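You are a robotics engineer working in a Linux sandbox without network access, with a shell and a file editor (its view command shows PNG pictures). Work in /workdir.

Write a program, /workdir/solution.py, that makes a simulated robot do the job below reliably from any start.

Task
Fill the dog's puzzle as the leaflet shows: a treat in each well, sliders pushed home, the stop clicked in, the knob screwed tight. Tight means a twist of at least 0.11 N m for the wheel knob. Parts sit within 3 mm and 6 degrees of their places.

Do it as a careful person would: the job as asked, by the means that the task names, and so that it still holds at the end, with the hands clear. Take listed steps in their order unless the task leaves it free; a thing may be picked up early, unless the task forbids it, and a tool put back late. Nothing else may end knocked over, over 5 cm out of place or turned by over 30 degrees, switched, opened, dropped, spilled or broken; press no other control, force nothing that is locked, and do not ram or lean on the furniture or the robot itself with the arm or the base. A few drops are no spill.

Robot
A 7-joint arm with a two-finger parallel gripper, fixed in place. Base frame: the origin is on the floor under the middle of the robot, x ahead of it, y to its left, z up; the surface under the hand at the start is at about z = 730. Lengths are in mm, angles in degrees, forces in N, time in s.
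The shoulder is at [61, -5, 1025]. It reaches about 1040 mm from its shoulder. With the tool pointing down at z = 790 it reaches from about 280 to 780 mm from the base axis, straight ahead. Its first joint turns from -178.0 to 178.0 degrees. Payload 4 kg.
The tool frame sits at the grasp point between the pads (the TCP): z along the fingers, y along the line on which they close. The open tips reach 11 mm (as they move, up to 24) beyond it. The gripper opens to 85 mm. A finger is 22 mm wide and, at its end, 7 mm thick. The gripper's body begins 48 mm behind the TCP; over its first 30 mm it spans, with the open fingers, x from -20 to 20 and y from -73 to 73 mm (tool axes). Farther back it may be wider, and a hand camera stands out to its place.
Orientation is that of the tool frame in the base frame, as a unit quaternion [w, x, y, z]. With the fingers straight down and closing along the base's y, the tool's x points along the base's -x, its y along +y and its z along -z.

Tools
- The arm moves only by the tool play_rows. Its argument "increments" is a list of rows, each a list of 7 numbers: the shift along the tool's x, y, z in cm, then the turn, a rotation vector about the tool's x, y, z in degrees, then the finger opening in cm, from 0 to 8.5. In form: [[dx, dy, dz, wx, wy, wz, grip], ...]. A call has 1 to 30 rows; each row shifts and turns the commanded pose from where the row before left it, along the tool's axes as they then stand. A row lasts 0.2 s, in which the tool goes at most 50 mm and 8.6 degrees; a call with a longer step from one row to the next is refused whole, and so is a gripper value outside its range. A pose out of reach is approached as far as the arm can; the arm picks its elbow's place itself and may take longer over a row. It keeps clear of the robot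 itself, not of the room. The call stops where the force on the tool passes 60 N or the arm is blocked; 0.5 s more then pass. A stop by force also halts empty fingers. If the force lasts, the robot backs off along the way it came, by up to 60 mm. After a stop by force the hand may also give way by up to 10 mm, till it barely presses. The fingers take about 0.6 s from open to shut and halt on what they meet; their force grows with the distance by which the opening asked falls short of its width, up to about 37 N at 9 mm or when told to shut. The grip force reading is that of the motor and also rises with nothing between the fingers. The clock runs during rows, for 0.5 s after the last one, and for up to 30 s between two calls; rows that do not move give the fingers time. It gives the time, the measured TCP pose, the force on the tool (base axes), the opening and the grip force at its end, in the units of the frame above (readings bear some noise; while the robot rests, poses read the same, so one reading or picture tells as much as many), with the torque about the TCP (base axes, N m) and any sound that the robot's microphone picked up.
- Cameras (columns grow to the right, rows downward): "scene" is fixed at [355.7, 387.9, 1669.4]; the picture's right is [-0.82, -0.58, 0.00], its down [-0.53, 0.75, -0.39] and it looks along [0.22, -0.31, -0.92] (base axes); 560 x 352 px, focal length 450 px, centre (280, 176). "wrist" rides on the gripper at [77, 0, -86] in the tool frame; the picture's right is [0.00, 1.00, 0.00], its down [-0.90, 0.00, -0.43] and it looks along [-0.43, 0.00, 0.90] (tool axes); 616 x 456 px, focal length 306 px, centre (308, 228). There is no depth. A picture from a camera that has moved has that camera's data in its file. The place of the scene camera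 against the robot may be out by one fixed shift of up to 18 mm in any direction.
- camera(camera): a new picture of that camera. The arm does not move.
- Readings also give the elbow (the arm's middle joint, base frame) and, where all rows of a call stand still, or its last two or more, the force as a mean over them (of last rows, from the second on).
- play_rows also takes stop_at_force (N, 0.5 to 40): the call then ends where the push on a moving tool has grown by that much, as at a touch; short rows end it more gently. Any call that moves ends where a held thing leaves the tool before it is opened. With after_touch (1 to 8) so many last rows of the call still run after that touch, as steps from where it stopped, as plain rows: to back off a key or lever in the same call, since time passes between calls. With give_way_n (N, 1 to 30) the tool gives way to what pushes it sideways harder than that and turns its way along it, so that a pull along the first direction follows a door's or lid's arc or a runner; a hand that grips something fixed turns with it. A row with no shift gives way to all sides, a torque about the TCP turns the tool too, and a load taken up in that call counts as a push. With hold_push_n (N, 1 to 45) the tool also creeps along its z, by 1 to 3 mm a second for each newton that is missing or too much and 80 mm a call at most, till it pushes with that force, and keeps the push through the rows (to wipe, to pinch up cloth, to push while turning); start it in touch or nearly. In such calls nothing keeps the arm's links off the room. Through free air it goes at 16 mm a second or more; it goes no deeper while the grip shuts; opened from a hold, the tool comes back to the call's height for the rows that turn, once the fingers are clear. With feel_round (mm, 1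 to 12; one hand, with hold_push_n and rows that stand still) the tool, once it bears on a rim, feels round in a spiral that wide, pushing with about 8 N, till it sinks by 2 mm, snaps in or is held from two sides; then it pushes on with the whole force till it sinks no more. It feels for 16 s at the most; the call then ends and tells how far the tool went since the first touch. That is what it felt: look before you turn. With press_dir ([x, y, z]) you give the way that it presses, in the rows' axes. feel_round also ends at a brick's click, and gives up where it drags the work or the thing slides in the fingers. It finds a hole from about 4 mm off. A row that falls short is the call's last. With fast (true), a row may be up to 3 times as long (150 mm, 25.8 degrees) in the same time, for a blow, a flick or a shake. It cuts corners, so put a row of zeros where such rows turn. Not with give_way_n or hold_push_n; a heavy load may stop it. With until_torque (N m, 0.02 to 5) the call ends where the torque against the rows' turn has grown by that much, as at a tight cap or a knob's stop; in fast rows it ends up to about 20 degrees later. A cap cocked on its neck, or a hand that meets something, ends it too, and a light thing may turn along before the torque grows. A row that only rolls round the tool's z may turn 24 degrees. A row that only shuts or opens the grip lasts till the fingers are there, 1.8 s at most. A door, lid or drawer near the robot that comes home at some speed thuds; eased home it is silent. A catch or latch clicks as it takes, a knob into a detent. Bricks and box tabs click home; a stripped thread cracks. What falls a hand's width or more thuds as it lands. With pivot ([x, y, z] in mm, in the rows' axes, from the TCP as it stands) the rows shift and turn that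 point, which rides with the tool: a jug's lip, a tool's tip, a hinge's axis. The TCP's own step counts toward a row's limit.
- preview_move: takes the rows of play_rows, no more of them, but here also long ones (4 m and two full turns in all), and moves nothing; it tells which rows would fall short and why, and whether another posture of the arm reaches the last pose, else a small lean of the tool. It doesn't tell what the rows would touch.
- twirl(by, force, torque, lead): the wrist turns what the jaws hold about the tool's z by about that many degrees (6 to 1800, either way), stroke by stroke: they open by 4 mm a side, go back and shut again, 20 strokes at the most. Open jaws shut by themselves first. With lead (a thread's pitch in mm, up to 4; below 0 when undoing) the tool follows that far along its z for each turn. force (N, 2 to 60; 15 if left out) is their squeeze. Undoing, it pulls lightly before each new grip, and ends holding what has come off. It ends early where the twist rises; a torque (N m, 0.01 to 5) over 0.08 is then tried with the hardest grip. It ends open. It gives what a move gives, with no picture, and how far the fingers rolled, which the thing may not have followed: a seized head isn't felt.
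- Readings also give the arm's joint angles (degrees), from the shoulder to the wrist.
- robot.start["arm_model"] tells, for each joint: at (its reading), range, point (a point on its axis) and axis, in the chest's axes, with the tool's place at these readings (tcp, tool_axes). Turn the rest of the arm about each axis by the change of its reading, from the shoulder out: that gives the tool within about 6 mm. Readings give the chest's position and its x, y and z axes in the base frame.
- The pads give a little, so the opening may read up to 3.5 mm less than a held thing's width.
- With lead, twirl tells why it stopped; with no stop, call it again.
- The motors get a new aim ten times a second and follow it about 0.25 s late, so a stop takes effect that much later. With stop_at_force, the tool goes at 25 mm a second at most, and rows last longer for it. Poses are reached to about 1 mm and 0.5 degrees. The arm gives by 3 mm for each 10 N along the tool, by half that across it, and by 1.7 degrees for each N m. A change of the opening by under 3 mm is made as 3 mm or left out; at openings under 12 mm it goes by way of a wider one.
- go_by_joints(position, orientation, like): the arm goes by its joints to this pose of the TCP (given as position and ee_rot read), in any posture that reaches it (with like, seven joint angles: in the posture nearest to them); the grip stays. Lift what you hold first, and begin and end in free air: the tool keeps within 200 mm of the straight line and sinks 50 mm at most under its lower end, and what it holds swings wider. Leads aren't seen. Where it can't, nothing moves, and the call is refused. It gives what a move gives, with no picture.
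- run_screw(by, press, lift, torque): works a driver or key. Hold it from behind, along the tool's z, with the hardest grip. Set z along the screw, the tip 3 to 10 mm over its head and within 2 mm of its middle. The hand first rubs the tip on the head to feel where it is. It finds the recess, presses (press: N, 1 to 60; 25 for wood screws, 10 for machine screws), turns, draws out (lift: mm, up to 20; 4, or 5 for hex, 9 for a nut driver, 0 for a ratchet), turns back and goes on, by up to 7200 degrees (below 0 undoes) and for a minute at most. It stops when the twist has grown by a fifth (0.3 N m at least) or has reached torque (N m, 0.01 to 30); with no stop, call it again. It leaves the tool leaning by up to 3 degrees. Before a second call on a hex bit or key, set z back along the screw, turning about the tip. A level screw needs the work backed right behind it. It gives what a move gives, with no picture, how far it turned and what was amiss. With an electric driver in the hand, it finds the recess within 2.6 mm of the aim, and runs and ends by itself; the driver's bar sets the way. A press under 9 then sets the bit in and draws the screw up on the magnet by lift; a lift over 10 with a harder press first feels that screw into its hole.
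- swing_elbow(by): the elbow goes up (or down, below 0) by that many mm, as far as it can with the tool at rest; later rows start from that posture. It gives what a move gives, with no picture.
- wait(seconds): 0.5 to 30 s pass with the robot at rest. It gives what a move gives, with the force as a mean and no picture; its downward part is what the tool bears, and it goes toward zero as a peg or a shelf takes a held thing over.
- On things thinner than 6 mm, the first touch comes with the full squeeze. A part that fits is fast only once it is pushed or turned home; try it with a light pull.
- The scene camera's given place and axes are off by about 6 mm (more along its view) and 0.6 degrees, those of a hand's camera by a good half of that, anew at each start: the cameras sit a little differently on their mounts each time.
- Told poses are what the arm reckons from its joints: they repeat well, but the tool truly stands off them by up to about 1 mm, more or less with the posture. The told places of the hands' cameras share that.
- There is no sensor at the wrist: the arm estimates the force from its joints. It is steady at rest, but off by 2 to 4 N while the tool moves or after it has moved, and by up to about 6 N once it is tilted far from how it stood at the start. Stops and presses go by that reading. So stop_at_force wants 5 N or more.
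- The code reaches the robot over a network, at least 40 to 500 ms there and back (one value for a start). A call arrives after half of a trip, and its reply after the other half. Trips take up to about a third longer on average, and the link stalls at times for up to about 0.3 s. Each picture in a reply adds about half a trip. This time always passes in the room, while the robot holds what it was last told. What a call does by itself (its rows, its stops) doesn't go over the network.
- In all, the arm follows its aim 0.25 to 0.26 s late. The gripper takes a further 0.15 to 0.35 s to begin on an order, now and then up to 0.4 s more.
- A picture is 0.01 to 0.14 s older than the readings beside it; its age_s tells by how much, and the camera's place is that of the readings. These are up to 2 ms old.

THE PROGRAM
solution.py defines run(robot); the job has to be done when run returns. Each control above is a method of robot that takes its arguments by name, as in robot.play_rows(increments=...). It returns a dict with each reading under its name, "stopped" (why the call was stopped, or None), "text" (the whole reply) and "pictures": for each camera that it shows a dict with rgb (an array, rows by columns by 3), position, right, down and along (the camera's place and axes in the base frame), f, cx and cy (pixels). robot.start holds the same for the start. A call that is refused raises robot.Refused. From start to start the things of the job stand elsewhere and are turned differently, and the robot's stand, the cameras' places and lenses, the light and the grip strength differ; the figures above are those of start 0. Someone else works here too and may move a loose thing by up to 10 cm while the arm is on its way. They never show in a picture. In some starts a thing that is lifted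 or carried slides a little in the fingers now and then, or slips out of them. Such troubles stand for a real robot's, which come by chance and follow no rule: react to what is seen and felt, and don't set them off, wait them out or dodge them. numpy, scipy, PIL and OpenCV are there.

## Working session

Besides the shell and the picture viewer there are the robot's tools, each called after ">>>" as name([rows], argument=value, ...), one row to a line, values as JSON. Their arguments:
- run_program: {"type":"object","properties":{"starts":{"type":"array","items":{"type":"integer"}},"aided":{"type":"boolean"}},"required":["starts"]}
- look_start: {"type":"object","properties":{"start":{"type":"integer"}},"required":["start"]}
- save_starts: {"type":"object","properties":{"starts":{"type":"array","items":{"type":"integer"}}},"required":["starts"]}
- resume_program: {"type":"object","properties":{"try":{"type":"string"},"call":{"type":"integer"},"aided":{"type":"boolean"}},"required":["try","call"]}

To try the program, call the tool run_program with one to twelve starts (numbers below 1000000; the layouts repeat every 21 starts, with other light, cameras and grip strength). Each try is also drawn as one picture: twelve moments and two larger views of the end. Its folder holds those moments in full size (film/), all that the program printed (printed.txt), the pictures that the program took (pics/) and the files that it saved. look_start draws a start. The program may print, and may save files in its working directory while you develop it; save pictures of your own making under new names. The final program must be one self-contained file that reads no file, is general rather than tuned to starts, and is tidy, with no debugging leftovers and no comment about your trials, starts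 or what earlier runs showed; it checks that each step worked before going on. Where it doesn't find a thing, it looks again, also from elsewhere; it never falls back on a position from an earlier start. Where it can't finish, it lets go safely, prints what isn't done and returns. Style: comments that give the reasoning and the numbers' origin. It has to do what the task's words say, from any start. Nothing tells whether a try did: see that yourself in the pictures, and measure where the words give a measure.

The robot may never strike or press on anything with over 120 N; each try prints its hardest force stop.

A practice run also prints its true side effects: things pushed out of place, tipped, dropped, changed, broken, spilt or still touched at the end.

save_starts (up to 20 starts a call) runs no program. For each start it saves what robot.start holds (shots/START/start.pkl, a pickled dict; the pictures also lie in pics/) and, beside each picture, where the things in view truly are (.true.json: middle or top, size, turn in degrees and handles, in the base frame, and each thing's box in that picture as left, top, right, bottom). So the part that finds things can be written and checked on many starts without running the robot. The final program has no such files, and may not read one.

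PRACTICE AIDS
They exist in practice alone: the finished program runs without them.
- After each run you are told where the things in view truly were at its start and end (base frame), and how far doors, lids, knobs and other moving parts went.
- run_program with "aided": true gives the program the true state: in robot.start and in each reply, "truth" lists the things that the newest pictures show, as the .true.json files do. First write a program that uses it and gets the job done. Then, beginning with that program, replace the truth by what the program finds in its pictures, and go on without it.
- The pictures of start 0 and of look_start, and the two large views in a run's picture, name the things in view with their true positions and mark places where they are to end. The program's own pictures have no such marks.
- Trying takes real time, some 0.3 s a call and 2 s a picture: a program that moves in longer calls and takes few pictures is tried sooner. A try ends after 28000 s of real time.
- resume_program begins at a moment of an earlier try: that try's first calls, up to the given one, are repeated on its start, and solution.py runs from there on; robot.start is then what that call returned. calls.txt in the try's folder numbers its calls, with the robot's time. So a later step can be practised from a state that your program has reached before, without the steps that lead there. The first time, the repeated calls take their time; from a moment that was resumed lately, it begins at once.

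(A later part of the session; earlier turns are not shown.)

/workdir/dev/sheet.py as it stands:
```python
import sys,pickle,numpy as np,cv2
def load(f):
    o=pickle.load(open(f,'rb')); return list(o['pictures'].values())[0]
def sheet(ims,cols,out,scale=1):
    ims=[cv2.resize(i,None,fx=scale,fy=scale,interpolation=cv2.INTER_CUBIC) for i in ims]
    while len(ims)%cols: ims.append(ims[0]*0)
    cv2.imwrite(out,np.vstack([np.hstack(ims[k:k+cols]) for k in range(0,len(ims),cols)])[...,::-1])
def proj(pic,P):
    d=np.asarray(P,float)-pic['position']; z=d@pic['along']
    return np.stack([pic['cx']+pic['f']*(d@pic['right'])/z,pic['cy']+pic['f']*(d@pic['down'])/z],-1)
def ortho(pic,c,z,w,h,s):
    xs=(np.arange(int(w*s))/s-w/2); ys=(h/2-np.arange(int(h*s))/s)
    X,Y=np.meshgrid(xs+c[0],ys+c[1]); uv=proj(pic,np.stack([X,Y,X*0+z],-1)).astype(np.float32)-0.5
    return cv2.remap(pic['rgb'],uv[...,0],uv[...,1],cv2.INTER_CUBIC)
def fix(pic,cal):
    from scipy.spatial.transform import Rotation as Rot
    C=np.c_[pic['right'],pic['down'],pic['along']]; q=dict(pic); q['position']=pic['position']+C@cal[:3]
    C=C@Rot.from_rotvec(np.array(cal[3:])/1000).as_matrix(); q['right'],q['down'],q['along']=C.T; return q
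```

View /workdir/v/a.png

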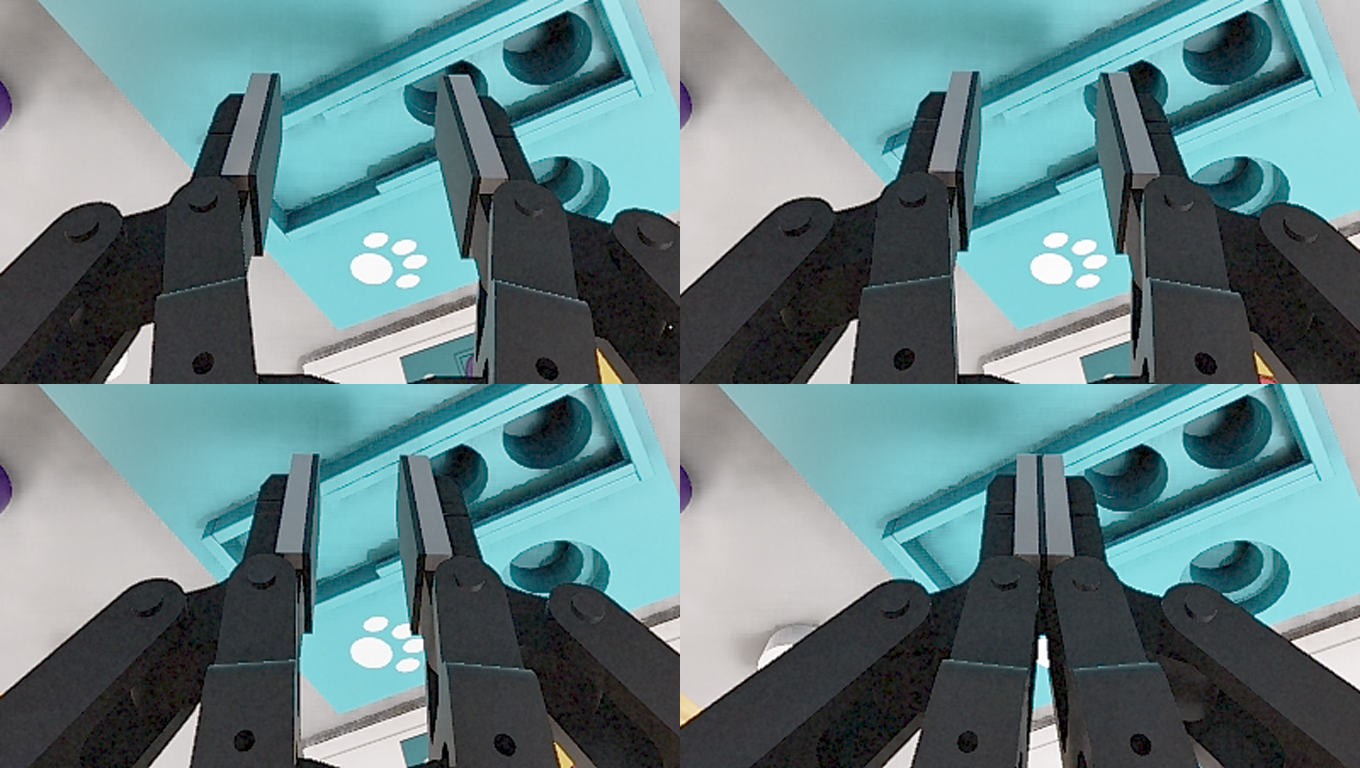

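View /workdir/runs/005_start3/film.png

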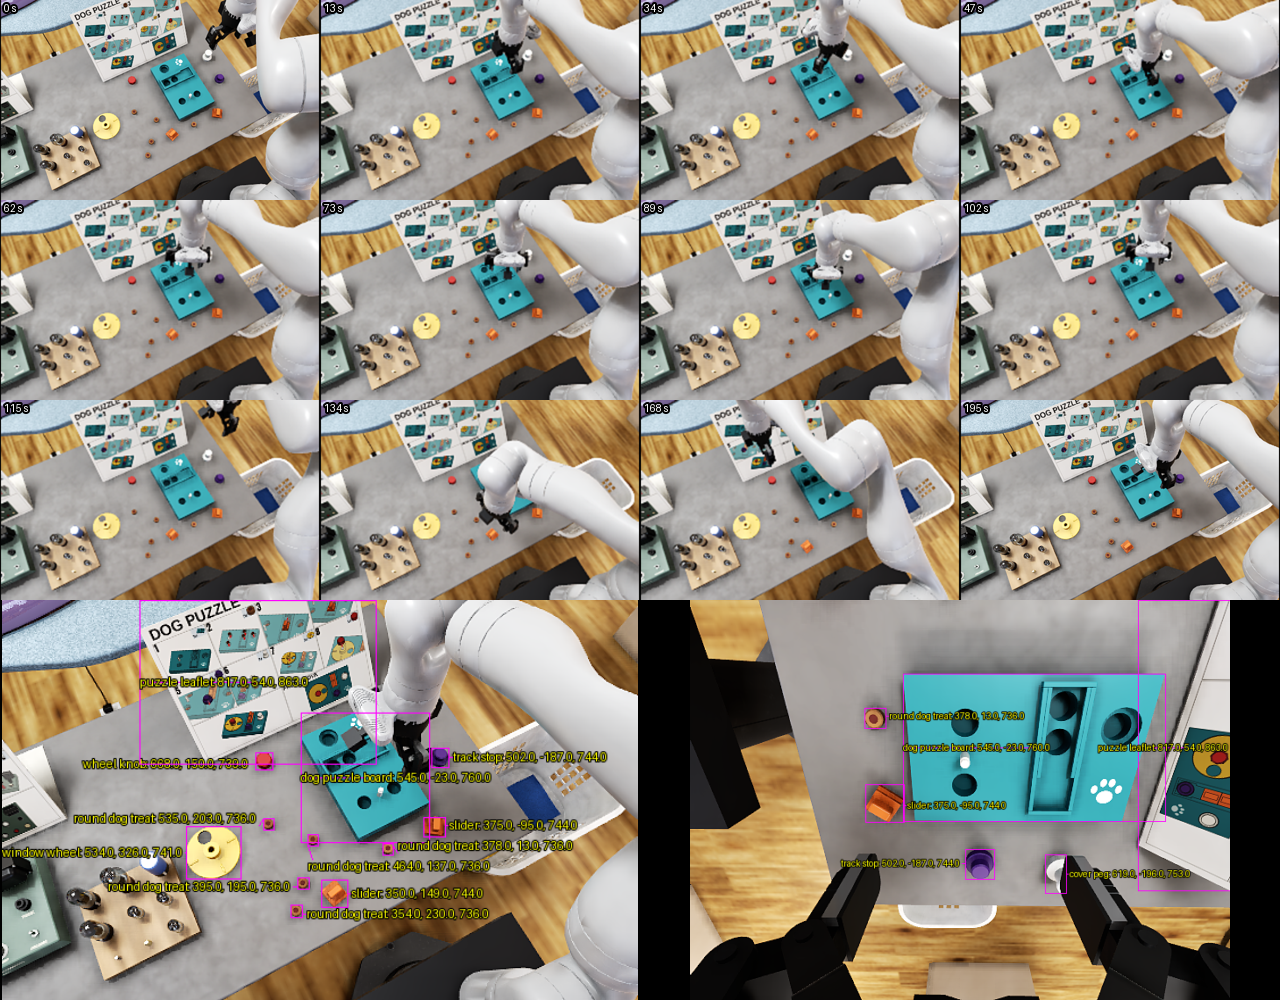

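```bash
cd /workdir; cat > dev/p1_model.py <<'EOF'
"""Fills the dog puzzle in the leaflet's order: treats, sliders, stop, cover peg, wheel, knob.

Everything is found with the wrist camera, by fitting the outlines of simple models to the edges
in its pictures. Lengths are in mm, angles in degrees, forces in N; poses are 4 x 4 matrices.
"""
from dataclasses import dataclass

import cv2
import numpy as np
from scipy.spatial.transform import Rotation

# ---------------------------------------------------------------------------------- geometry

UP = np.array([0.0, 0.0, 1.0])


def frame(position=(0, 0, 0), yaw=0.0, turn=(0, 0, 0)):
    """The pose at `position`, turned by the rotation vector `turn` and then by `yaw` about z."""
    pose = np.eye(4)
    pose[:3, :3] = (Rotation.from_rotvec(UP * yaw, degrees=True)
                    * Rotation.from_rotvec(np.array(turn, float), degrees=True)).as_matrix()
    pose[:3, 3] = position
    return pose


def apply(pose, points):
    return np.asarray(points, float) @ pose[:3, :3].T + pose[:3, 3]


def inverse(pose):
    return np.linalg.inv(pose)


def raised(pose, height):
    return frame(UP * height) @ pose


def yaw_of(pose):
    """The heading of a pose, by its y axis, which stays level when the hand leans."""
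    return float(np.degrees(np.arctan2(-pose[0, 1], pose[1, 1])))


def tilt_of(pose):
    return float(np.degrees(np.arccos(np.clip(pose[2, 2], -1, 1))))


def wrapped(angle, period=360.0):
    return (angle + period / 2) % period - period / 2


def apart(a, b):
    """The level distance between two poses."""
    return float(np.linalg.norm(a[:2, 3] - b[:2, 3]))


def ring(radius, z=0.0, x=0.0, y=0.0, count=40):
    angle = np.arange(count) * 2 * np.pi / count
    return np.c_[x + radius * np.cos(angle), y + radius * np.sin(angle), np.full(count, float(z))]


def lathe(*profile):
    """The corners of a convex solid of revolution, from (radius, height) pairs."""
    return np.vstack([ring(radius, z) for radius, z in profile])


def block(*profile):
    """The corners of a convex block, from (half width, half length, height) triples."""
    return np.array([(sx * a, sy * b, z) for a, b, z in profile for sx in (-1, 1) for sy in (-1, 1)],
                    float)


# ---------------------------------------------------------------------------------- the puzzle
# All sizes were measured on the toy in calibrated close views. A part's frame lies in the middle
# of its foot. The board's lies in the middle of its top face, x toward the paw print's end and
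# y along the track, the way the sliders are pushed.

TABLE_Z = 730.0                     # given by the task; the board's fit refines it
BOARD_HALF = np.array([127.0, 82.0])
BOARD_HEIGHT = 30.0
WELLS = [(34.0, 51.5), (34.0, 15.0), (98.0, 30.0), (-66.0, 35.0), (-66.0, -35.0)]
WELL_RADIUS, WELL_DEPTH = 14.5, 24.0
PEG_SEAT, PEG_SEAT_RADIUS = (98.0, 30.0, -10.0), 20.7
TRACK_X, TRACK_HALF, TRACK_ENDS, TRACK_HEIGHT = 34.0, 25.5, (-68.0, 75.0), 10.0
BAY = (TRACK_X, -42.5, 0.0)         # the track's open end, 41 mm square, free of the lips
SLIDER_HOMES = (52.0, 16.0)         # 36 mm long sliders against the end wall at y = 70
POST, POST_HEIGHT = (-66.0, 0.0, 0.0), 31.0
PAW = [(98.2, -49.4, 9.5, 8.3), (93.3, -31.7, 3.8, 5.0), (103.1, -31.7, 3.8, 5.0),
       (84.2, -39.7, 3.8, 5.0), (112.2, -39.7, 3.8, 5.0)]    # ellipses: middle and half axes


@dataclass(eq=False)
class Kind:
    """A kind of part: its shape, its colour and where the fingers take it."""
    name: str
    count: int
    solids: list            # convex pieces, each as its corners
    hue: tuple              # range in degrees, or None for white
    tint: str               # the colour feature in which it stands out from table and board
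    width: float            # between the pads
    tips: float             # height of the finger tips over the part's foot
    period: float = 0.0     # the turn after which it looks the same; 0 for round parts
    window: tuple = ()      # the lower and upper rim of a hole through it

    def __post_init__(self):
        self.corners = np.vstack(self.solids)
        self.height = self.corners[:, 2].max()
        self.radius = np.linalg.norm(self.corners[:, :2], axis=1).max()

    def outline(self, view, pose):
        """Points along the silhouette, 2.5 px apart, with their outward normals in the picture."""
        pieces = [hull_edges(view, pose, solid) for solid in self.solids]
        points, normals = [], []
        for piece in pieces:
            keep = np.ones(len(piece.points), bool)
            for other in pieces:
                if other is not piece:
                    keep &= other.outside(piece.pixels) > 0.3
            points.append(piece.points[keep])
            normals.append(piece.normals[keep])
        rims = [hull_edges(view, pose, rim) for rim in self.window]
        for rim, other in zip(rims, rims[::-1]):
            keep = other.outside(rim.pixels) < 0
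            for piece in pieces[1:]:
                keep &= piece.outside(rim.pixels) > 1
            points.append(rim.points[keep])
            normals.append(-rim.normals[keep])
        return np.vstack(points), np.vstack(normals)


TREAT = Kind("treat", 5, [lathe((9.3, 0), (10.5, 1.3), (10.5, 10.5), (9, 12))],
             (-15, 40), "warm", width=21, tips=4)
SLIDER = Kind("slider", 2, [block((20, 18, 0), (20, 18, 5)), block((16, 18, 5), (16, 18, 11)),
                            block((6, 13.5, 11), (6, 13.5, 26), (4, 11.5, 28))],
              (5, 42), "warm", width=12, tips=13.5, period=180)
STOP = Kind("stop", 1, [lathe((18.5, 0), (20, 1.5), (20, 10.5), (18.5, 12)),
                        lathe((12.5, 12), (12.5, 26.5), (11, 28))],
            (240, 295), "purple", width=25, tips=14)
PEG = Kind("cover peg", 1, [lathe((19, 0), (20, 1), (20, 11), (12, 19)), lathe((12, 19), (12, 38)),
                            lathe((12.5, 38), (15, 41.5), (15, 43), (13, 46))],
           None, "light", width=30, tips=26)
WHEEL = Kind("wheel", 1, [lathe((54, 0), (54, 4)), lathe((17, 4), (17, 22))],
             (38, 68), "warm", width=34, tips=9, period=360,
             window=(ring(14.5, 0, x=35), ring(14.5, 4, x=35)))
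KNOB = Kind("knob", 1, [lathe((16.4, 0), (16.4, 15), (14.5, 18))],
            (-20, 12), "warm", width=32, tips=4)
KINDS = (TREAT, SLIDER, STOP, PEG, WHEEL, KNOB)


@dataclass(eq=False)
class Part:
    kind: Kind
    pose: np.ndarray
    score: float = 0.0      # the share of its outline that the picture bears out


class BoardShape:
    """The edges of the board's top face: its border, the wells' rims and the paw print."""
    tint = "teal"

    def __init__(self):
        points, normals = [], []
        for axis in (0, 1):
            along = np.arange(4 - BOARD_HALF[1 - axis], BOARD_HALF[1 - axis] - 3, 5.0)
            for side in (-1, 1):
                edge = np.zeros((len(along), 3))
                edge[:, axis], edge[:, 1 - axis] = side * BOARD_HALF[axis], along
                points.append(edge)
                normals.append(np.tile(np.eye(3)[axis] * side, (len(along), 1)))
        radii = [PEG_SEAT_RADIUS if well == PEG_SEAT[:2] else WELL_RADIUS for well in WELLS]
        self.holes = [(*well, r, r) for well, r in zip(WELLS, radii)] + PAW
        for x, y, a, b in self.holes:
            circle = ring(1, count=int(a + b))
            points.append(circle * (a, b, 0) + (x, y, 0))
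            normals.append(-circle * (b, a, 0) / max(a, b))
        self.points, self.normals = np.vstack(points), np.vstack(normals)

    def outline(self, view, pose):
        pixels = view.project(apply(pose, self.points))
        along = view.project(apply(pose, self.points + 0.1 * np.cross(self.normals, UP))) - pixels
        normals = np.c_[along[:, 1], -along[:, 0]] / np.linalg.norm(along, axis=1)[:, None]
        outward = view.project(apply(pose, self.points + 0.1 * self.normals)) - pixels
        return self.points, normals * np.sign((outward * normals).sum(1))[:, None]

    def template(self, yaw, cell):
        """A plan of the board: 1 on its top, below 0 in the wells, on the paw and round it."""
        steps = np.arange(-165, 165.1, cell)
        plan = np.stack([*np.meshgrid(steps, steps), np.zeros((len(steps),) * 2)], -1)
        local = apply(frame(yaw=-yaw), plan)[..., :2]
        beyond = (abs(local) - BOARD_HALF).max(-1)
        values = np.where(beyond < 0, 1.0, np.where(beyond < 20, -1.0, 0.0))
        for x, y, a, b in self.holes:
            values[np.linalg.norm((local - (x, y)) / (a, b), axis=-1) < 1] = -2
        return values.astype(np.float32)


BOARD = BoardShape()

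EOF
cat > dev/p2_vision.py <<'EOF'

# ---------------------------------------------------------------------------------- vision

def tip_reach(gap):
    """How far the finger tips stand beyond the TCP: they swing on 57 mm links, from 11 to 24 mm."""
    return np.sqrt(57.0 ** 2 - (gap / 2 - 5.3) ** 2) - 32.6


class Eye:
    """What is known of the wrist camera: where it sits on the hand, and how far off that is."""

    def __init__(self):
        self.mounts = []
        self.error = np.eye(4)      # its true pose in its told frame, found by calibration

    def mount(self):
        """The told place on the hand, averaged: the arm creeps between reading and picture."""
        mean = np.mean(self.mounts, axis=0)
        mean[:3, :3] = Rotation.from_matrix(mean[:3, :3]).as_matrix()
        return mean


class View:
    """One picture with its camera, white-balanced on the grey table."""

    def __init__(self, picture, eye=None, tool=None, gap=None):
        self.eye = eye or Eye()
        self.told = frame(picture["position"])
        self.told[:3, :3] = Rotation.from_matrix(
            np.c_[picture["right"], picture["down"], picture["along"]]).as_matrix()
        self.focal = picture["f"]
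        self.centre = np.array([picture["cx"], picture["cy"]]) - 0.5
        rgb = picture["rgb"].astype(np.float32)
        self.size = np.array(rgb.shape[1::-1])
        self.clear = np.ones(rgb.shape[:2], np.uint8)
        if tool is not None:
            self.eye.mounts.append(inverse(tool) @ self.told)
            self.tool = self.told @ inverse(self.eye.mount())
            self.mask_fingers(gap)
        top = rgb.max(2)
        grey = rgb[(top - rgb.min(2) < 0.28 * top) & (top > 60) & (top < 235) & (self.clear > 0)]
        if len(grey) > 5000:
            rgb /= np.median(grey / grey.mean(1, keepdims=True), axis=0)
        self.rgb = cv2.GaussianBlur(rgb, (0, 0), 0.7)
        self.hsv = cv2.cvtColor(self.rgb / 255, cv2.COLOR_RGB2HSV)
        red, green, blue = self.rgb.transpose(2, 0, 1)
        total = red + green + blue + 40     # shares of the total don't change in the shade
        self.tints = {"teal": (green + blue) / 2 - red, "warm": 300 * (red - blue) / total,
                      "purple": 400 * (blue - green) / total, "light": 100 * np.log(total)}

    @property
    def camera(self):
        return self.told @ self.eye.error

    def project(self, points):
        local = apply(inverse(self.camera), points)
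        return self.focal * local[..., :2] / np.maximum(local[..., 2:], 1.0) + self.centre

    def on_level(self, pixel, z):
        """Where the ray through a pixel meets the level z; None if it runs too flat."""
        ray = self.camera[:3, :3] @ np.r_[(np.asarray(pixel) - self.centre) / self.focal, 1]
        if ray[2] > -0.3 * np.linalg.norm(ray):
            return None
        return self.camera[:3, 3] + ray * (z - self.camera[2, 3]) / ray[2]

    def scale(self, point):
        """Pixels to a millimetre at a point."""
        return self.focal / max(apply(inverse(self.camera), point)[2], 1.0)

    def mask_fingers(self, gap):
        """Strikes out the pads, their backs and the links, each as a box a little too large."""
        half, tip = gap / 2, tip_reach(gap)
        for side in (-1, 1):
            for x, inner, outer, low, high in ((11.5, half, half + 8, tip, tip - 40),
                                               (9, half + 5, half + 17, tip - 2, tip - 40),
                                               (20, half, half + 22, tip - 36, -70),
                                               (10, half + 5, 75, tip - 36, -70)):
                box = [(sx * x, side * y, z) for sx in (-1, 1) for y in (inner, outer)
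                       for z in (low, high)]
                pixels = self.project(apply(self.tool, box))
                cv2.fillConvexPoly(self.clear, cv2.convexHull(np.int32(np.round(pixels))), 0)
        self.clear = cv2.erode(self.clear, np.ones((5, 5), np.uint8))

    def sample(self, image, pixels, outside=np.nan):
        pixels = np.atleast_3d(pixels).astype(np.float32) if pixels.ndim == 3 \
            else pixels[None].astype(np.float32)
        return cv2.remap(image, pixels[..., 0], pixels[..., 1], cv2.INTER_LINEAR,
                         borderValue=(outside,) * 3)

    def shows(self, pixels):
        return self.sample(self.clear, pixels, 0)[0] > 0

    def coloured(self, hue, saturation=0.3):
        within = (self.hsv[..., 0] - hue[0]) % 360 < hue[1] - hue[0]
        return within & (self.hsv[..., 1] > saturation) & (self.hsv[..., 2] > 0.1) & (self.clear > 0)

    def mask(self, kind):
        """The pixels in a part's colour. White is what is clearly lighter than its surroundings."""
        if kind.hue:
            return self.coloured(kind.hue)
        value = self.hsv[..., 2]
        small = cv2.resize(np.uint8(np.clip(value * 200, 0, 255)), None, fx=0.125, fy=0.125,
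                           interpolation=cv2.INTER_AREA)
        around = cv2.resize(cv2.medianBlur(small, 19), tuple(self.size)) / 200
        return (value > 1.17 * around) & (self.hsv[..., 1] < 0.2) & (self.clear > 0)


class hull_edges:
    """The outline of a convex solid in a picture, sampled every 2.5 px."""

    def __init__(self, view, pose, corners):
        pixels = view.project(apply(pose, corners))
        order = cv2.convexHull(pixels.astype(np.float32), returnPoints=False)[:, 0]
        corners, self.polygon = corners[order], pixels[order]
        sides = np.roll(self.polygon, -1, 0) - self.polygon
        lengths = np.maximum(np.linalg.norm(sides, axis=1), 1e-9)
        self.side_normals = np.c_[sides[:, 1], -sides[:, 0]] / lengths[:, None]
        ends = np.cumsum(lengths)
        count = int(np.clip(ends[-1] / 2.5, 24, 200))
        at = (np.arange(count) + 0.5) * ends[-1] / count
        side = np.searchsorted(ends, at)
        share = (1 - (ends[side] - at) / lengths[side])[:, None]
        self.points = corners[side] * (1 - share) + np.roll(corners, -1, 0)[side] * share
        self.pixels = self.polygon[side] + sides[side] * share
        self.normals = self.side_normals[side]

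    def outside(self, pixels):
        """How many pixels outside the outline these lie; below 0 inside."""
        return ((pixels[:, None] - self.polygon) * self.side_normals).sum(2).max(1)


@dataclass
class Matches:
    """Model points and the edges that were found for them in one view."""
    view: View
    points: np.ndarray
    normals: np.ndarray
    edges: np.ndarray
    sought: int

    def errors(self, pose):
        return ((self.view.project(apply(pose, self.points)) - self.edges) * self.normals).sum(1)

    def score(self, pose):
        """The share of the outline in view that lies on an edge; scraps of an outline count as 0."""
        return float((abs(self.errors(pose)) < 1.3).sum() / self.sought) if self.sought >= 16 else 0.0


def match(view, shape, pose, reach):
    """Seeks the steepest fall of the shape's tint within `reach` px across its outline."""
    points, normals = shape.outline(view, pose)
    pixels = view.project(apply(pose, points))
    seen = view.shows(pixels)
    points, normals, pixels = points[seen], normals[seen], pixels[seen]
    if not seen.any():
        return Matches(view, points, normals, pixels, 0)
    steps = np.arange(-np.ceil(reach) - 1, np.ceil(reach) + 1.1, 0.5)
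    lines = pixels[:, None] + steps[None, :, None] * normals[:, None]
    values = view.sample(view.tints[shape.tint], lines)
    falls = np.nan_to_num(values[:, :-2] - values[:, 2:]) * view.sample(view.clear, lines, 0)[:, 1:-1]
    if shape.tint == "light":       # white in the shade can be darker than the table
        falls = np.maximum(falls, -0.6 * falls)
    steps = steps[1:-1]
    best = np.argmax(falls[:, 1:-1] / (1 + (steps[1:-1] / reach) ** 2), axis=1) + 1
    before, peak, after = (falls[np.arange(len(best)), best + k] for k in (-1, 0, 1))
    shift = np.clip(0.25 * (before - after) / np.minimum(before - 2 * peak + after, -1e-6), -0.5, 0.5)
    found = peak > 5                # grain alone gives falls of about 2 a pixel
    edges = pixels + (steps[best] + shift)[:, None] * normals
    return Matches(view, points[found], normals[found], edges[found], len(points))


def adjust(matches, pose, moved, slack, axes, softness, eye=None):
    """Gauss-Newton steps that lay the model on its edges, with Cauchy weights against strays.

    `slack` says how far the pose may plausibly shift along and turn about `axes` (0 holds it),
    and `moved` keeps how much of that is used up. With `eye`, the camera's error is fitted too.
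    """
    scales = np.r_[slack[:3], np.radians(slack[3:]), [5.0] * 3, [0.015] * 3][:len(moved)]
    for _ in range(4):
        normal, pull = np.eye(len(moved)), -moved
        for m in matches:
            camera = m.view.camera
            world = apply(pose, m.points)
            local = apply(inverse(camera), world)
            slope = np.c_[m.normals, -(m.normals * local[:, :2]).sum(1) / local[:, 2]]
            slope *= m.view.focal / local[:, 2:]
            push = slope @ camera[:3, :3].T
            rows = np.c_[push @ axes, np.cross(world - pose[:3, 3], push) @ axes,
                         -slope, -np.cross(local, slope)][:, :len(moved)] * scales
            errors = m.errors(pose)
            weights = 1 / (softness ** 2 + errors ** 2)
            normal += rows.T @ (rows * weights[:, None])
            pull = pull - rows.T @ (errors * weights)
        step = np.linalg.solve(normal, pull)
        moved += step
        step = step * scales
        pose = pose.copy()
        pose[:3, :3] = Rotation.from_rotvec(axes @ step[3:6]).as_matrix() @ pose[:3, :3]
        pose[:3, 3] += axes @ step[:3]
        if eye:
            eye.error = eye.error @ frame(step[6:9], turn=np.degrees(step[9:]))
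    return pose


def fit(view, shape, pose, slack, reach, axes=np.eye(3)):
    """Refines a pose that is off by up to `reach` mm. Gives the pose and its score."""
    moved = np.zeros(6)
    reach = max(reach * view.scale(pose[:3, 3]), 3.0)
    for pixels in (reach, 0.6 * reach, max(0.3 * reach, 2.5), 2.0, 2.0):
        matches = match(view, shape, pose, pixels)
        pose = adjust([matches], pose, moved, np.array(slack, float), axes, max(0.5, pixels / 4))
    return pose, matches.score(pose)


def fit_board(view, pose, reach):
    return fit(view, BOARD, pose, (20, 20, 1, 0.05, 0.05, 10), reach)


def find_board(view, level):
    """The board anywhere in a view, by matching its plan at all headings. Gives pose and score."""
    teal = view.coloured((165, 200), 0.2)
    middle = view.on_level(view.centre, level)
    if teal.sum() < 1500 or middle is None:
        return None, 0.0
    tint = view.tints["teal"]
    top = teal & (tint > 0.45 * np.percentile(tint[teal], 80))      # not the shaded sides and wells
    covered = ~teal & (view.hsv[..., 1] > 0.3)                      # by a part, perhaps
    evidence = np.float32(np.where(top, 1, np.where(covered, 0, -1)) * view.clear)
    cell = 5.0
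    steps = np.arange(-600, 600.1, cell)
    grid = np.stack([*np.meshgrid(steps, steps), np.zeros((len(steps),) * 2)], -1) + middle
    plan = view.sample(evidence, view.project(grid), 0)
    best = (-np.inf,)
    for yaw in range(0, 360, 4):
        template = BOARD.template(yaw, cell)
        _, value, _, (column, row) = cv2.minMaxLoc(cv2.matchTemplate(plan, template, cv2.TM_CCORR))
        best = max(best, (value, yaw, row + len(template) // 2, column + len(template) // 2))
    _, yaw, row, column = best
    loose = (20, 20, 5, 0.5, 0.5, 10)       # the camera may not be calibrated yet
    return max((fit(view, BOARD, frame(grid[row, column], yaw + flip), loose, 12) for flip in (0, 180)),
               key=lambda found: found[1])


def calibrate(sightings, eye):
    """Finds the camera's mounting error from (view, board pose) pairs with the hand turned about.

    Gives the board's pose and the score of each view.
    """
    matches = [match(view, BOARD, pose, 2.0) for view, pose in sightings]
    board, moved = frame(sightings[-1][1][:3, 3], yaw_of(sightings[-1][1])), np.zeros(12)
    board[2, 3] = TABLE_Z + BOARD_HEIGHT
    slack = np.array([30, 30, 0.1, 0, 0, 10])
    for softness in (10, 4, 1.5, 0.5):
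        board = adjust(matches, board, moved, slack, np.eye(3), softness, eye)
    for _ in range(2):
        matches = [match(view, BOARD, board, 2.0) for view, _ in sightings]
        board = adjust(matches, board, moved, slack, np.eye(3), 0.5, eye)
    return board, [m.score(board) for m in matches]


def silhouette(view, kind, pose):
    area = np.zeros(view.clear.shape, np.uint8)
    for value, solids in ((1, kind.solids), (0, kind.window)):
        for solid in solids:
            pixels = np.int32(np.round(view.project(apply(pose, solid))))
            cv2.fillConvexPoly(area, cv2.convexHull(pixels), value)
    return (area & view.clear) > 0


def fit_upright(view, kind, pose, reach, mask):
    """Fits a part that stands on a known level; it has to be of its colour, too."""
    pose, score = fit(view, kind, pose, (20, 20, 0, 0, 0, 30 if kind.period else 0), reach)
    inside = mask[silhouette(view, kind, pose)]
    filled = inside.size and inside.mean() > (0.75 if kind.hue else 0.35)
    return Part(kind, pose, score if filled else 0.0)


def blobs(view, kind, mask, level):
    """The places of the patches in `mask` that are about as large as such a part."""
    _, _, stats, centres = cv2.connectedComponentsWithStats(np.uint8(mask), connectivity=4)
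    for area, centre in zip(stats[1:, cv2.CC_STAT_AREA], centres[1:]):
        point = view.on_level(centre, level + kind.corners[:, 2].mean()) if area > 30 else None
        if point is not None:
            pose = frame((*point[:2], level))
            if 0.3 < area / max(silhouette(view, kind, pose).sum(), 1) < 1.9:
                yield pose


def find_upright(view, kind, level):
    """All parts of a kind that stand on a level in this view."""
    mask, parts = view.mask(kind), []
    for pose in blobs(view, kind, mask, level):
        starts = [pose @ frame(yaw=yaw) for yaw in np.arange(0, kind.period or 1, 30)]
        if kind.window:             # only the heading with the least yellow in the window
            starts = [max(starts, key=lambda start: mask[silhouette(view, kind, start)].sum())]
        reach = np.clip(0.3 * kind.radius, 4, 10) if kind.hue else 12
        part = max((fit_upright(view, kind, start, reach, mask) for start in starts),
                   key=lambda found: found.score)
        if part.score > 0.65 and all(apart(part.pose, other.pose) > kind.radius for other in parts):
            parts.append(part)
    return parts

EOF
cat > dev/tv.py <<'EOF'
import sys,pickle,json,time; sys.path.insert(0,'dev')
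exec(open('dev/p1_model.py').read()+open('dev/p2_vision.py').read())
def toolof(d):
    T=frame(d['position']); q=d['ee_rot']; T[:3,:3]=Rotation.from_quat([*q[1:],q[0]]).as_matrix(); return T
def overlay(view,items,raw=None):
    im=np.clip(view.rgb,0,255).astype(np.uint8).copy(); im[view.clear==0]=im[view.clear==0]//2+np.uint8([60,0,0])
    for shape,pose in items:
        p,n=shape.outline(view,pose)
        for u in view.project(apply(pose,p)):
            if abs(u).max()<1e4: cv2.circle(im,tuple(np.round(u).astype(int)),0,(0,255,0),-1)
    return im
if __name__=='__main__':
    eye=Eye(); S=[]
    t=time.time()
    for i in [3,12,1,7,16]:
        o=pickle.load(open(f'runs/005_start3/m{i}.pkl','rb')); T=frame(o['tcp']); T[:3,:3]=o['R']
        v=View(o['pictures']['wrist'],eye,T,85); p,s=find_board(v,760); print(p[:3,3].round(1),round(yaw_of(p),1),round(s,2)); S.append((v,p))
    b,sc=calibrate(S,eye); print(b[:3,3],yaw_of(b),sc,eye.error[:3,3],Rotation.from_matrix(eye.error[:3,:3]).as_rotvec()*1000,time.time()-t)
    for i in range(20):
        d=pickle.load(open(f'shots/{i}/start.pkl','rb')); T=json.load(open(f'shots/{i}/pics/000_wrist.true.json'))['things']
        t=time.time(); v=View(d['pictures']['wrist'],Eye(),toolof(d),85); p,s=find_board(v,760)
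        tb=[x for x in T if 'board' in x['name']][0]
        out=f"{i} B {s:.2f} "+(f"{(p[:2,3]-tb['centre'][:2]).round()} {wrapped(yaw_of(p)-tb['yaw']):.0f}" if p is not None else '')
        for k in KINDS:
            tr=[x for x in T if x['name'].endswith(k.name)]; F=find_upright(v,k,730); out+=' |'+k.name[-4:]
            for f in F:
                e=[np.linalg.norm(f.pose[:2,3]-x['centre'][:2]) for x in tr]
                if e and min(e)<22:
                    x=tr.pop(int(np.argmin(e))); out+=f' {f.score:.2f}'+(f"y{wrapped(yaw_of(f.pose)-x['yaw'],k.period):.0f}" if k.period else '')
                else: out+=f' FALSE{f.pose[:2,3].round()}{f.score:.2f}'
            for x in tr:
                if v.shows(v.project(np.array(x['centre'])+ring(k.radius+3))).all(): out+=f" MISS{x['box']}"
        print(out,f'{time.time()-t:.1f}s')
EOF
python3 dev/tv.py
```

```text
[538.  -15.2 758.7] -0.1 0.97
[552.1 -29.7 758.5] -0.1 0.99
[548.1 -13.9 758.5] -0.1 0.92
[536.7 -24.2 758.7] -0.1 1.0
[554.2 -20.5 758.3] -0.1 0.95
[545.23204426 -22.34976925 759.99333047] 0.931329869996552 [0.9675675675675676, 0.9972972972972973, 0.9164086687306502, 0.9970238095238095, 0.9529780564263323] [-5.04711131 -3.98712501 -4.24367806] [  6.18138399  -3.53079434 -21.92814998] 1.4123756885528564
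0 B 0.85 [-3.  4.] 0 |reat 0.93 1.00 FALSE[899.  76.]0.71 FALSE[1090.   65.]0.79 |ider 0.94y1 0.98y1 |stop 0.92 | peg 0.93 |heel |knob 1.00 0.6s
1 B 0.81 [-5. -0.] -0 |reat 0.71 FALSE[957. -33.]0.71 MISS[594, 231, 614, 246] |ider 1.00y-1 1.00y-0 |stop 0.66 | peg 0.90 |heel 0.85y5 |knob 1.00 0.6s
2 B 0.93 [-1.  2.] 0 |reat FALSE[575. 184.]0.81 MISS[303, 312, 315, 325] MISS[368, 298, 382, 311] MISS[267, 286, 281, 300] MISS[220, 289, 234, 303] |ider |stop MISS[24, 283, 58, 309] | peg |heel 0.90y-7 |knob 0.5s
3 B 0.99 [8. 8.] -0 |reat 1.00 1.00 1.00 FALSE[807. -42.]0.75 FALSE[953. -72.]0.96 FALSE[1057. -129.]0.79 |ider 1.00y-1 0.99y1 |stop 1.00 | peg 0.79 |heel |knob 1.00 0.6s
4 B 0.96 [3. 0.] -0 |reat 1.00 0.86 1.00 1.00 FALSE[870. 149.]0.83 MISS[483, 261, 503, 278] |ider 0.97y-2 0.92y1 |stop 0.86 | peg |heel |knob 0.95 0.6s
5 B 0.97 [1. 0.] -0 |reat 0.97 0.91 0.90 0.90 FALSE[843. 104.]0.71 FALSE[999.  43.]0.96 MISS[341, 267, 356, 282] |ider 1.00y-2 1.00y0 |stop 0.74 | peg 0.90 |heel 0.90y1 |knob 0.6s
6 B 0.89 [-5.  1.] -0 |reat 1.00 1.00 1.00 |ider 1.00y-0 1.00y1 FALSE[936. 142.]0.88 |stop 0.97 | peg 0.96 |heel |knob 0.6s
7 B 0.96 [ 2. -2.] -0 |reat 0.92 FALSE[848.  97.]0.71 FALSE[1010.   57.]0.67 |ider 1.00y-0 1.00y2 |stop | peg 1.00 |heel |knob 0.5s
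8 B 0.98 [3. 1.] 0 |reat 1.00 1.00 1.00 1.00 MISS[349, 290, 361, 303] |ider 0.94y1 1.00y1 |stop MISS[197, 76, 230, 110] | peg 0.85 |heel 0.92y-3 |knob 0.97 0.5s
9 B 0.96 [-0.  1.] -0 |reat 0.84 FALSE[809. -30.]0.71 FALSE[961. -72.]0.83 FALSE[1083. -143.]0.75 |ider |stop | peg 0.78 |heel |knob 0.4s
10 B 0.97 [2. 1.] 0 |reat 1.00 1.00 1.00 FALSE[866. -79.]0.75 FALSE[1028. -131.]1.00 |ider 1.00y1 1.00y-0 |stop 1.00 | peg 0.84 |heel |knob 1.00 0.6s
11 B 0.91 [-2. -7.] -1 |reat 0.96 0.76 FALSE[986.  38.]1.00 FALSE[1087.    4.]1.00 |ider 1.00y-0 1.00y-3 |stop 0.77 | peg 1.00 |heel 0.95y-5 |knob 0.91 0.6s
12 B 0.97 [3. 6.] 0 |reat 0.86 0.76 1.00 MISS[80, 147, 106, 168] |ider 0.89y4 |stop MISS[34, 69, 89, 113] | peg |heel 0.93y-2 |knob 1.00 0.5s
13 B 0.93 [ 1. -3.] -0 |reat 1.00 1.00 1.00 1.00 MISS[372, 241, 387, 255] |ider 0.93y3 FALSE[1024.  288.]0.67 |stop 0.79 | peg MISS[49, 262, 91, 296] |heel 0.95y-1 |knob 0.68 0.5s
14 B 0.92 [-2.  0.] -0 |reat 1.00 1.00 1.00 FALSE[975. -40.]0.67 FALSE[1143. -119.]1.00 MISS[487, 208, 504, 223] MISS[350, 198, 364, 213] |ider 0.70y-74 |stop 0.97 | peg |heel |knob MISS[425, 217, 451, 240] 0.6s
15 B 0.61 [-24. -15.] -1 |reat 1.00 1.00 0.94 FALSE[ 934. -218.]0.71 FALSE[1055.  130.]0.79 |ider 1.00y-1 0.96y0 |stop 1.00 | peg 0.93 |heel 0.93y-40 |knob 1.00 0.6s
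16 B 0.99 [1. 3.] -1 |reat 1.00 1.00 1.00 0.96 0.67 FALSE[842. -97.]0.67 |ider 0.98y-1 0.92y-1 |stop MISS[175, 240, 205, 269] | peg |heel 1.00y-20 |knob 0.95 0.6s
17 B 0.95 [-4. -8.] -1 |reat 0.84 |ider 1.00y-0 |stop 1.00 | peg 0.96 |heel |knob 1.00 0.4s
18 B 0.44 [-14.   3.] 0 |reat 0.96 0.92 FALSE[1027. -118.]0.75 |ider 1.00y-2 1.00y0 |stop 1.00 | peg 0.91 |heel |knob 0.6s
19 B 0.97 [1. 2.] -1 |reat 1.00 1.00 0.88 0.83 MISS[208, 367, 222, 379] |ider 1.00y1 |stop 1.00 | peg |heel 0.98y3 |knob 1.00 0.5s
```

```bash
cd /workdir; cat > dev/tv2.py <<'EOF'
from tv import *
from sheet import sheet
ims=[]
for i,k,box in [(2,STOP,[24, 283, 58, 309]),(8,STOP,[197, 76, 230, 110]),(12,STOP,[34, 69, 89, 113]),(16,STOP,[175, 240, 205, 269]),(14,KNOB,[425, 217, 451, 240]),(12,TREAT,[80, 147, 106, 168]),(14,TREAT,[350, 198, 364, 213]),(2,TREAT,[267, 286, 281, 300]),(13,PEG,[49, 262, 91, 296]),(5,TREAT,[341, 267, 356, 282])]:
    d=pickle.load(open(f'shots/{i}/start.pkl','rb')); v=View(d['pictures']['wrist'],Eye(),toolof(d),85)
    c=np.array([(box[0]+box[2])//2,(box[1]+box[3])//2]); m=v.mask(k)
    h=30; s=6; x0,y0=c-h
    im=cv2.warpAffine(d['pictures']['wrist']['rgb'],np.array([[s,0,-x0*s+(s-1)/2],[0,s,-y0*s+(s-1)/2]],float),(2*h*s,2*h*s),flags=cv2.INTER_NEAREST)
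    for p in blobs(v,k,m,730):
        if np.linalg.norm(v.project(p[:3,3])-c)<25:
            f=fit_upright(v,k,p,6,m); M=match(v,k,f.pose,2); print(i,k.name,f.score,M.score(f.pose),m[silhouette(v,k,f.pose)].mean(),np.median(M.errors(f.pose)))
            for u in v.project(apply(f.pose,k.outline(v,f.pose)[0])): cv2.circle(im,tuple(np.round((u-[x0,y0])*s+(s-1)/2).astype(int)),1,(0,255,0),-1)
            for u in M.edges: cv2.circle(im,tuple(np.round((u-[x0,y0])*s+(s-1)/2).astype(int)),1,(255,255,0),-1)
    ims.append(im)
sheet(ims,5,'v/a.png')
EOF
PYTHONPATH=dev python3 dev/tv2.py
```

```text
Traceback (most recent call last):
  File "/workdir/dev/tv2.py", line 1, in <module>
    from tv import *
  File "/workdir/dev/tv.py", line 2, in <module>
    exec(open('dev/p1_model.py').read()+open('dev/p2_vision.py').read())
    ~~~~^^^^^^^^^^^^^^^^^^^^^^^^^^^^^^^^^^^^^^^^^^^^^^^^^^^^^^^^^^^^^^^^
  File "<string>", line 8, in <module>
ModuleNotFoundError: No module named 'cv2'
```

View /workdir/v/a.png

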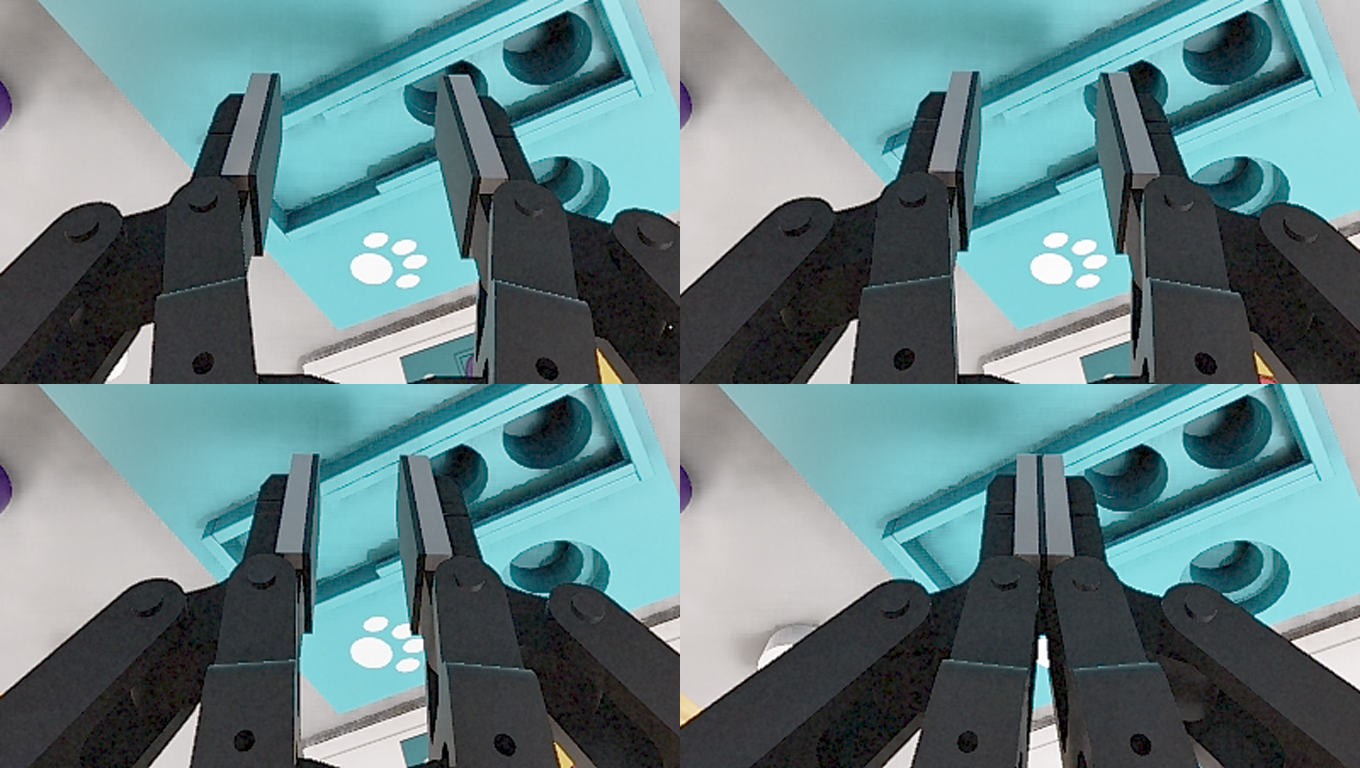

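```bash
cd /workdir; python3 dev/tv2.py
```

```text
2 stop 0.5405405405405406 0.5405405405405406 0.7797783933518005 1.0000000000000007
8 stop 0.6190476190476191 0.5952380952380952 0.8927083333333333 0.9482408463954902
12 stop 0.6290322580645161 0.6290322580645161 0.9027055150884495 0.8855406492948504
16 stop 0.6285714285714286 0.6285714285714286 0.8437067773167358 1.000000000000002
14 knob 0.0 1.0 0.5991379310344828 0.1842972189188161
12 treat 0.6206896551724138 0.6206896551724138 0.7914893617021277 0.5000000000000036
14 treat 0.0 1.0 0.7391304347826086 0.4313717447221268
2 treat 0.0 0.5833333333333334 0.6373056994818653 0.7777657881378941
13 cover peg 0.2765957446808511 0.3191489361702128 0.3693181818181818 0.15794438123703974
5 treat 0.0 0.7916666666666666 0.721030042918455 0.6178023200482161
```

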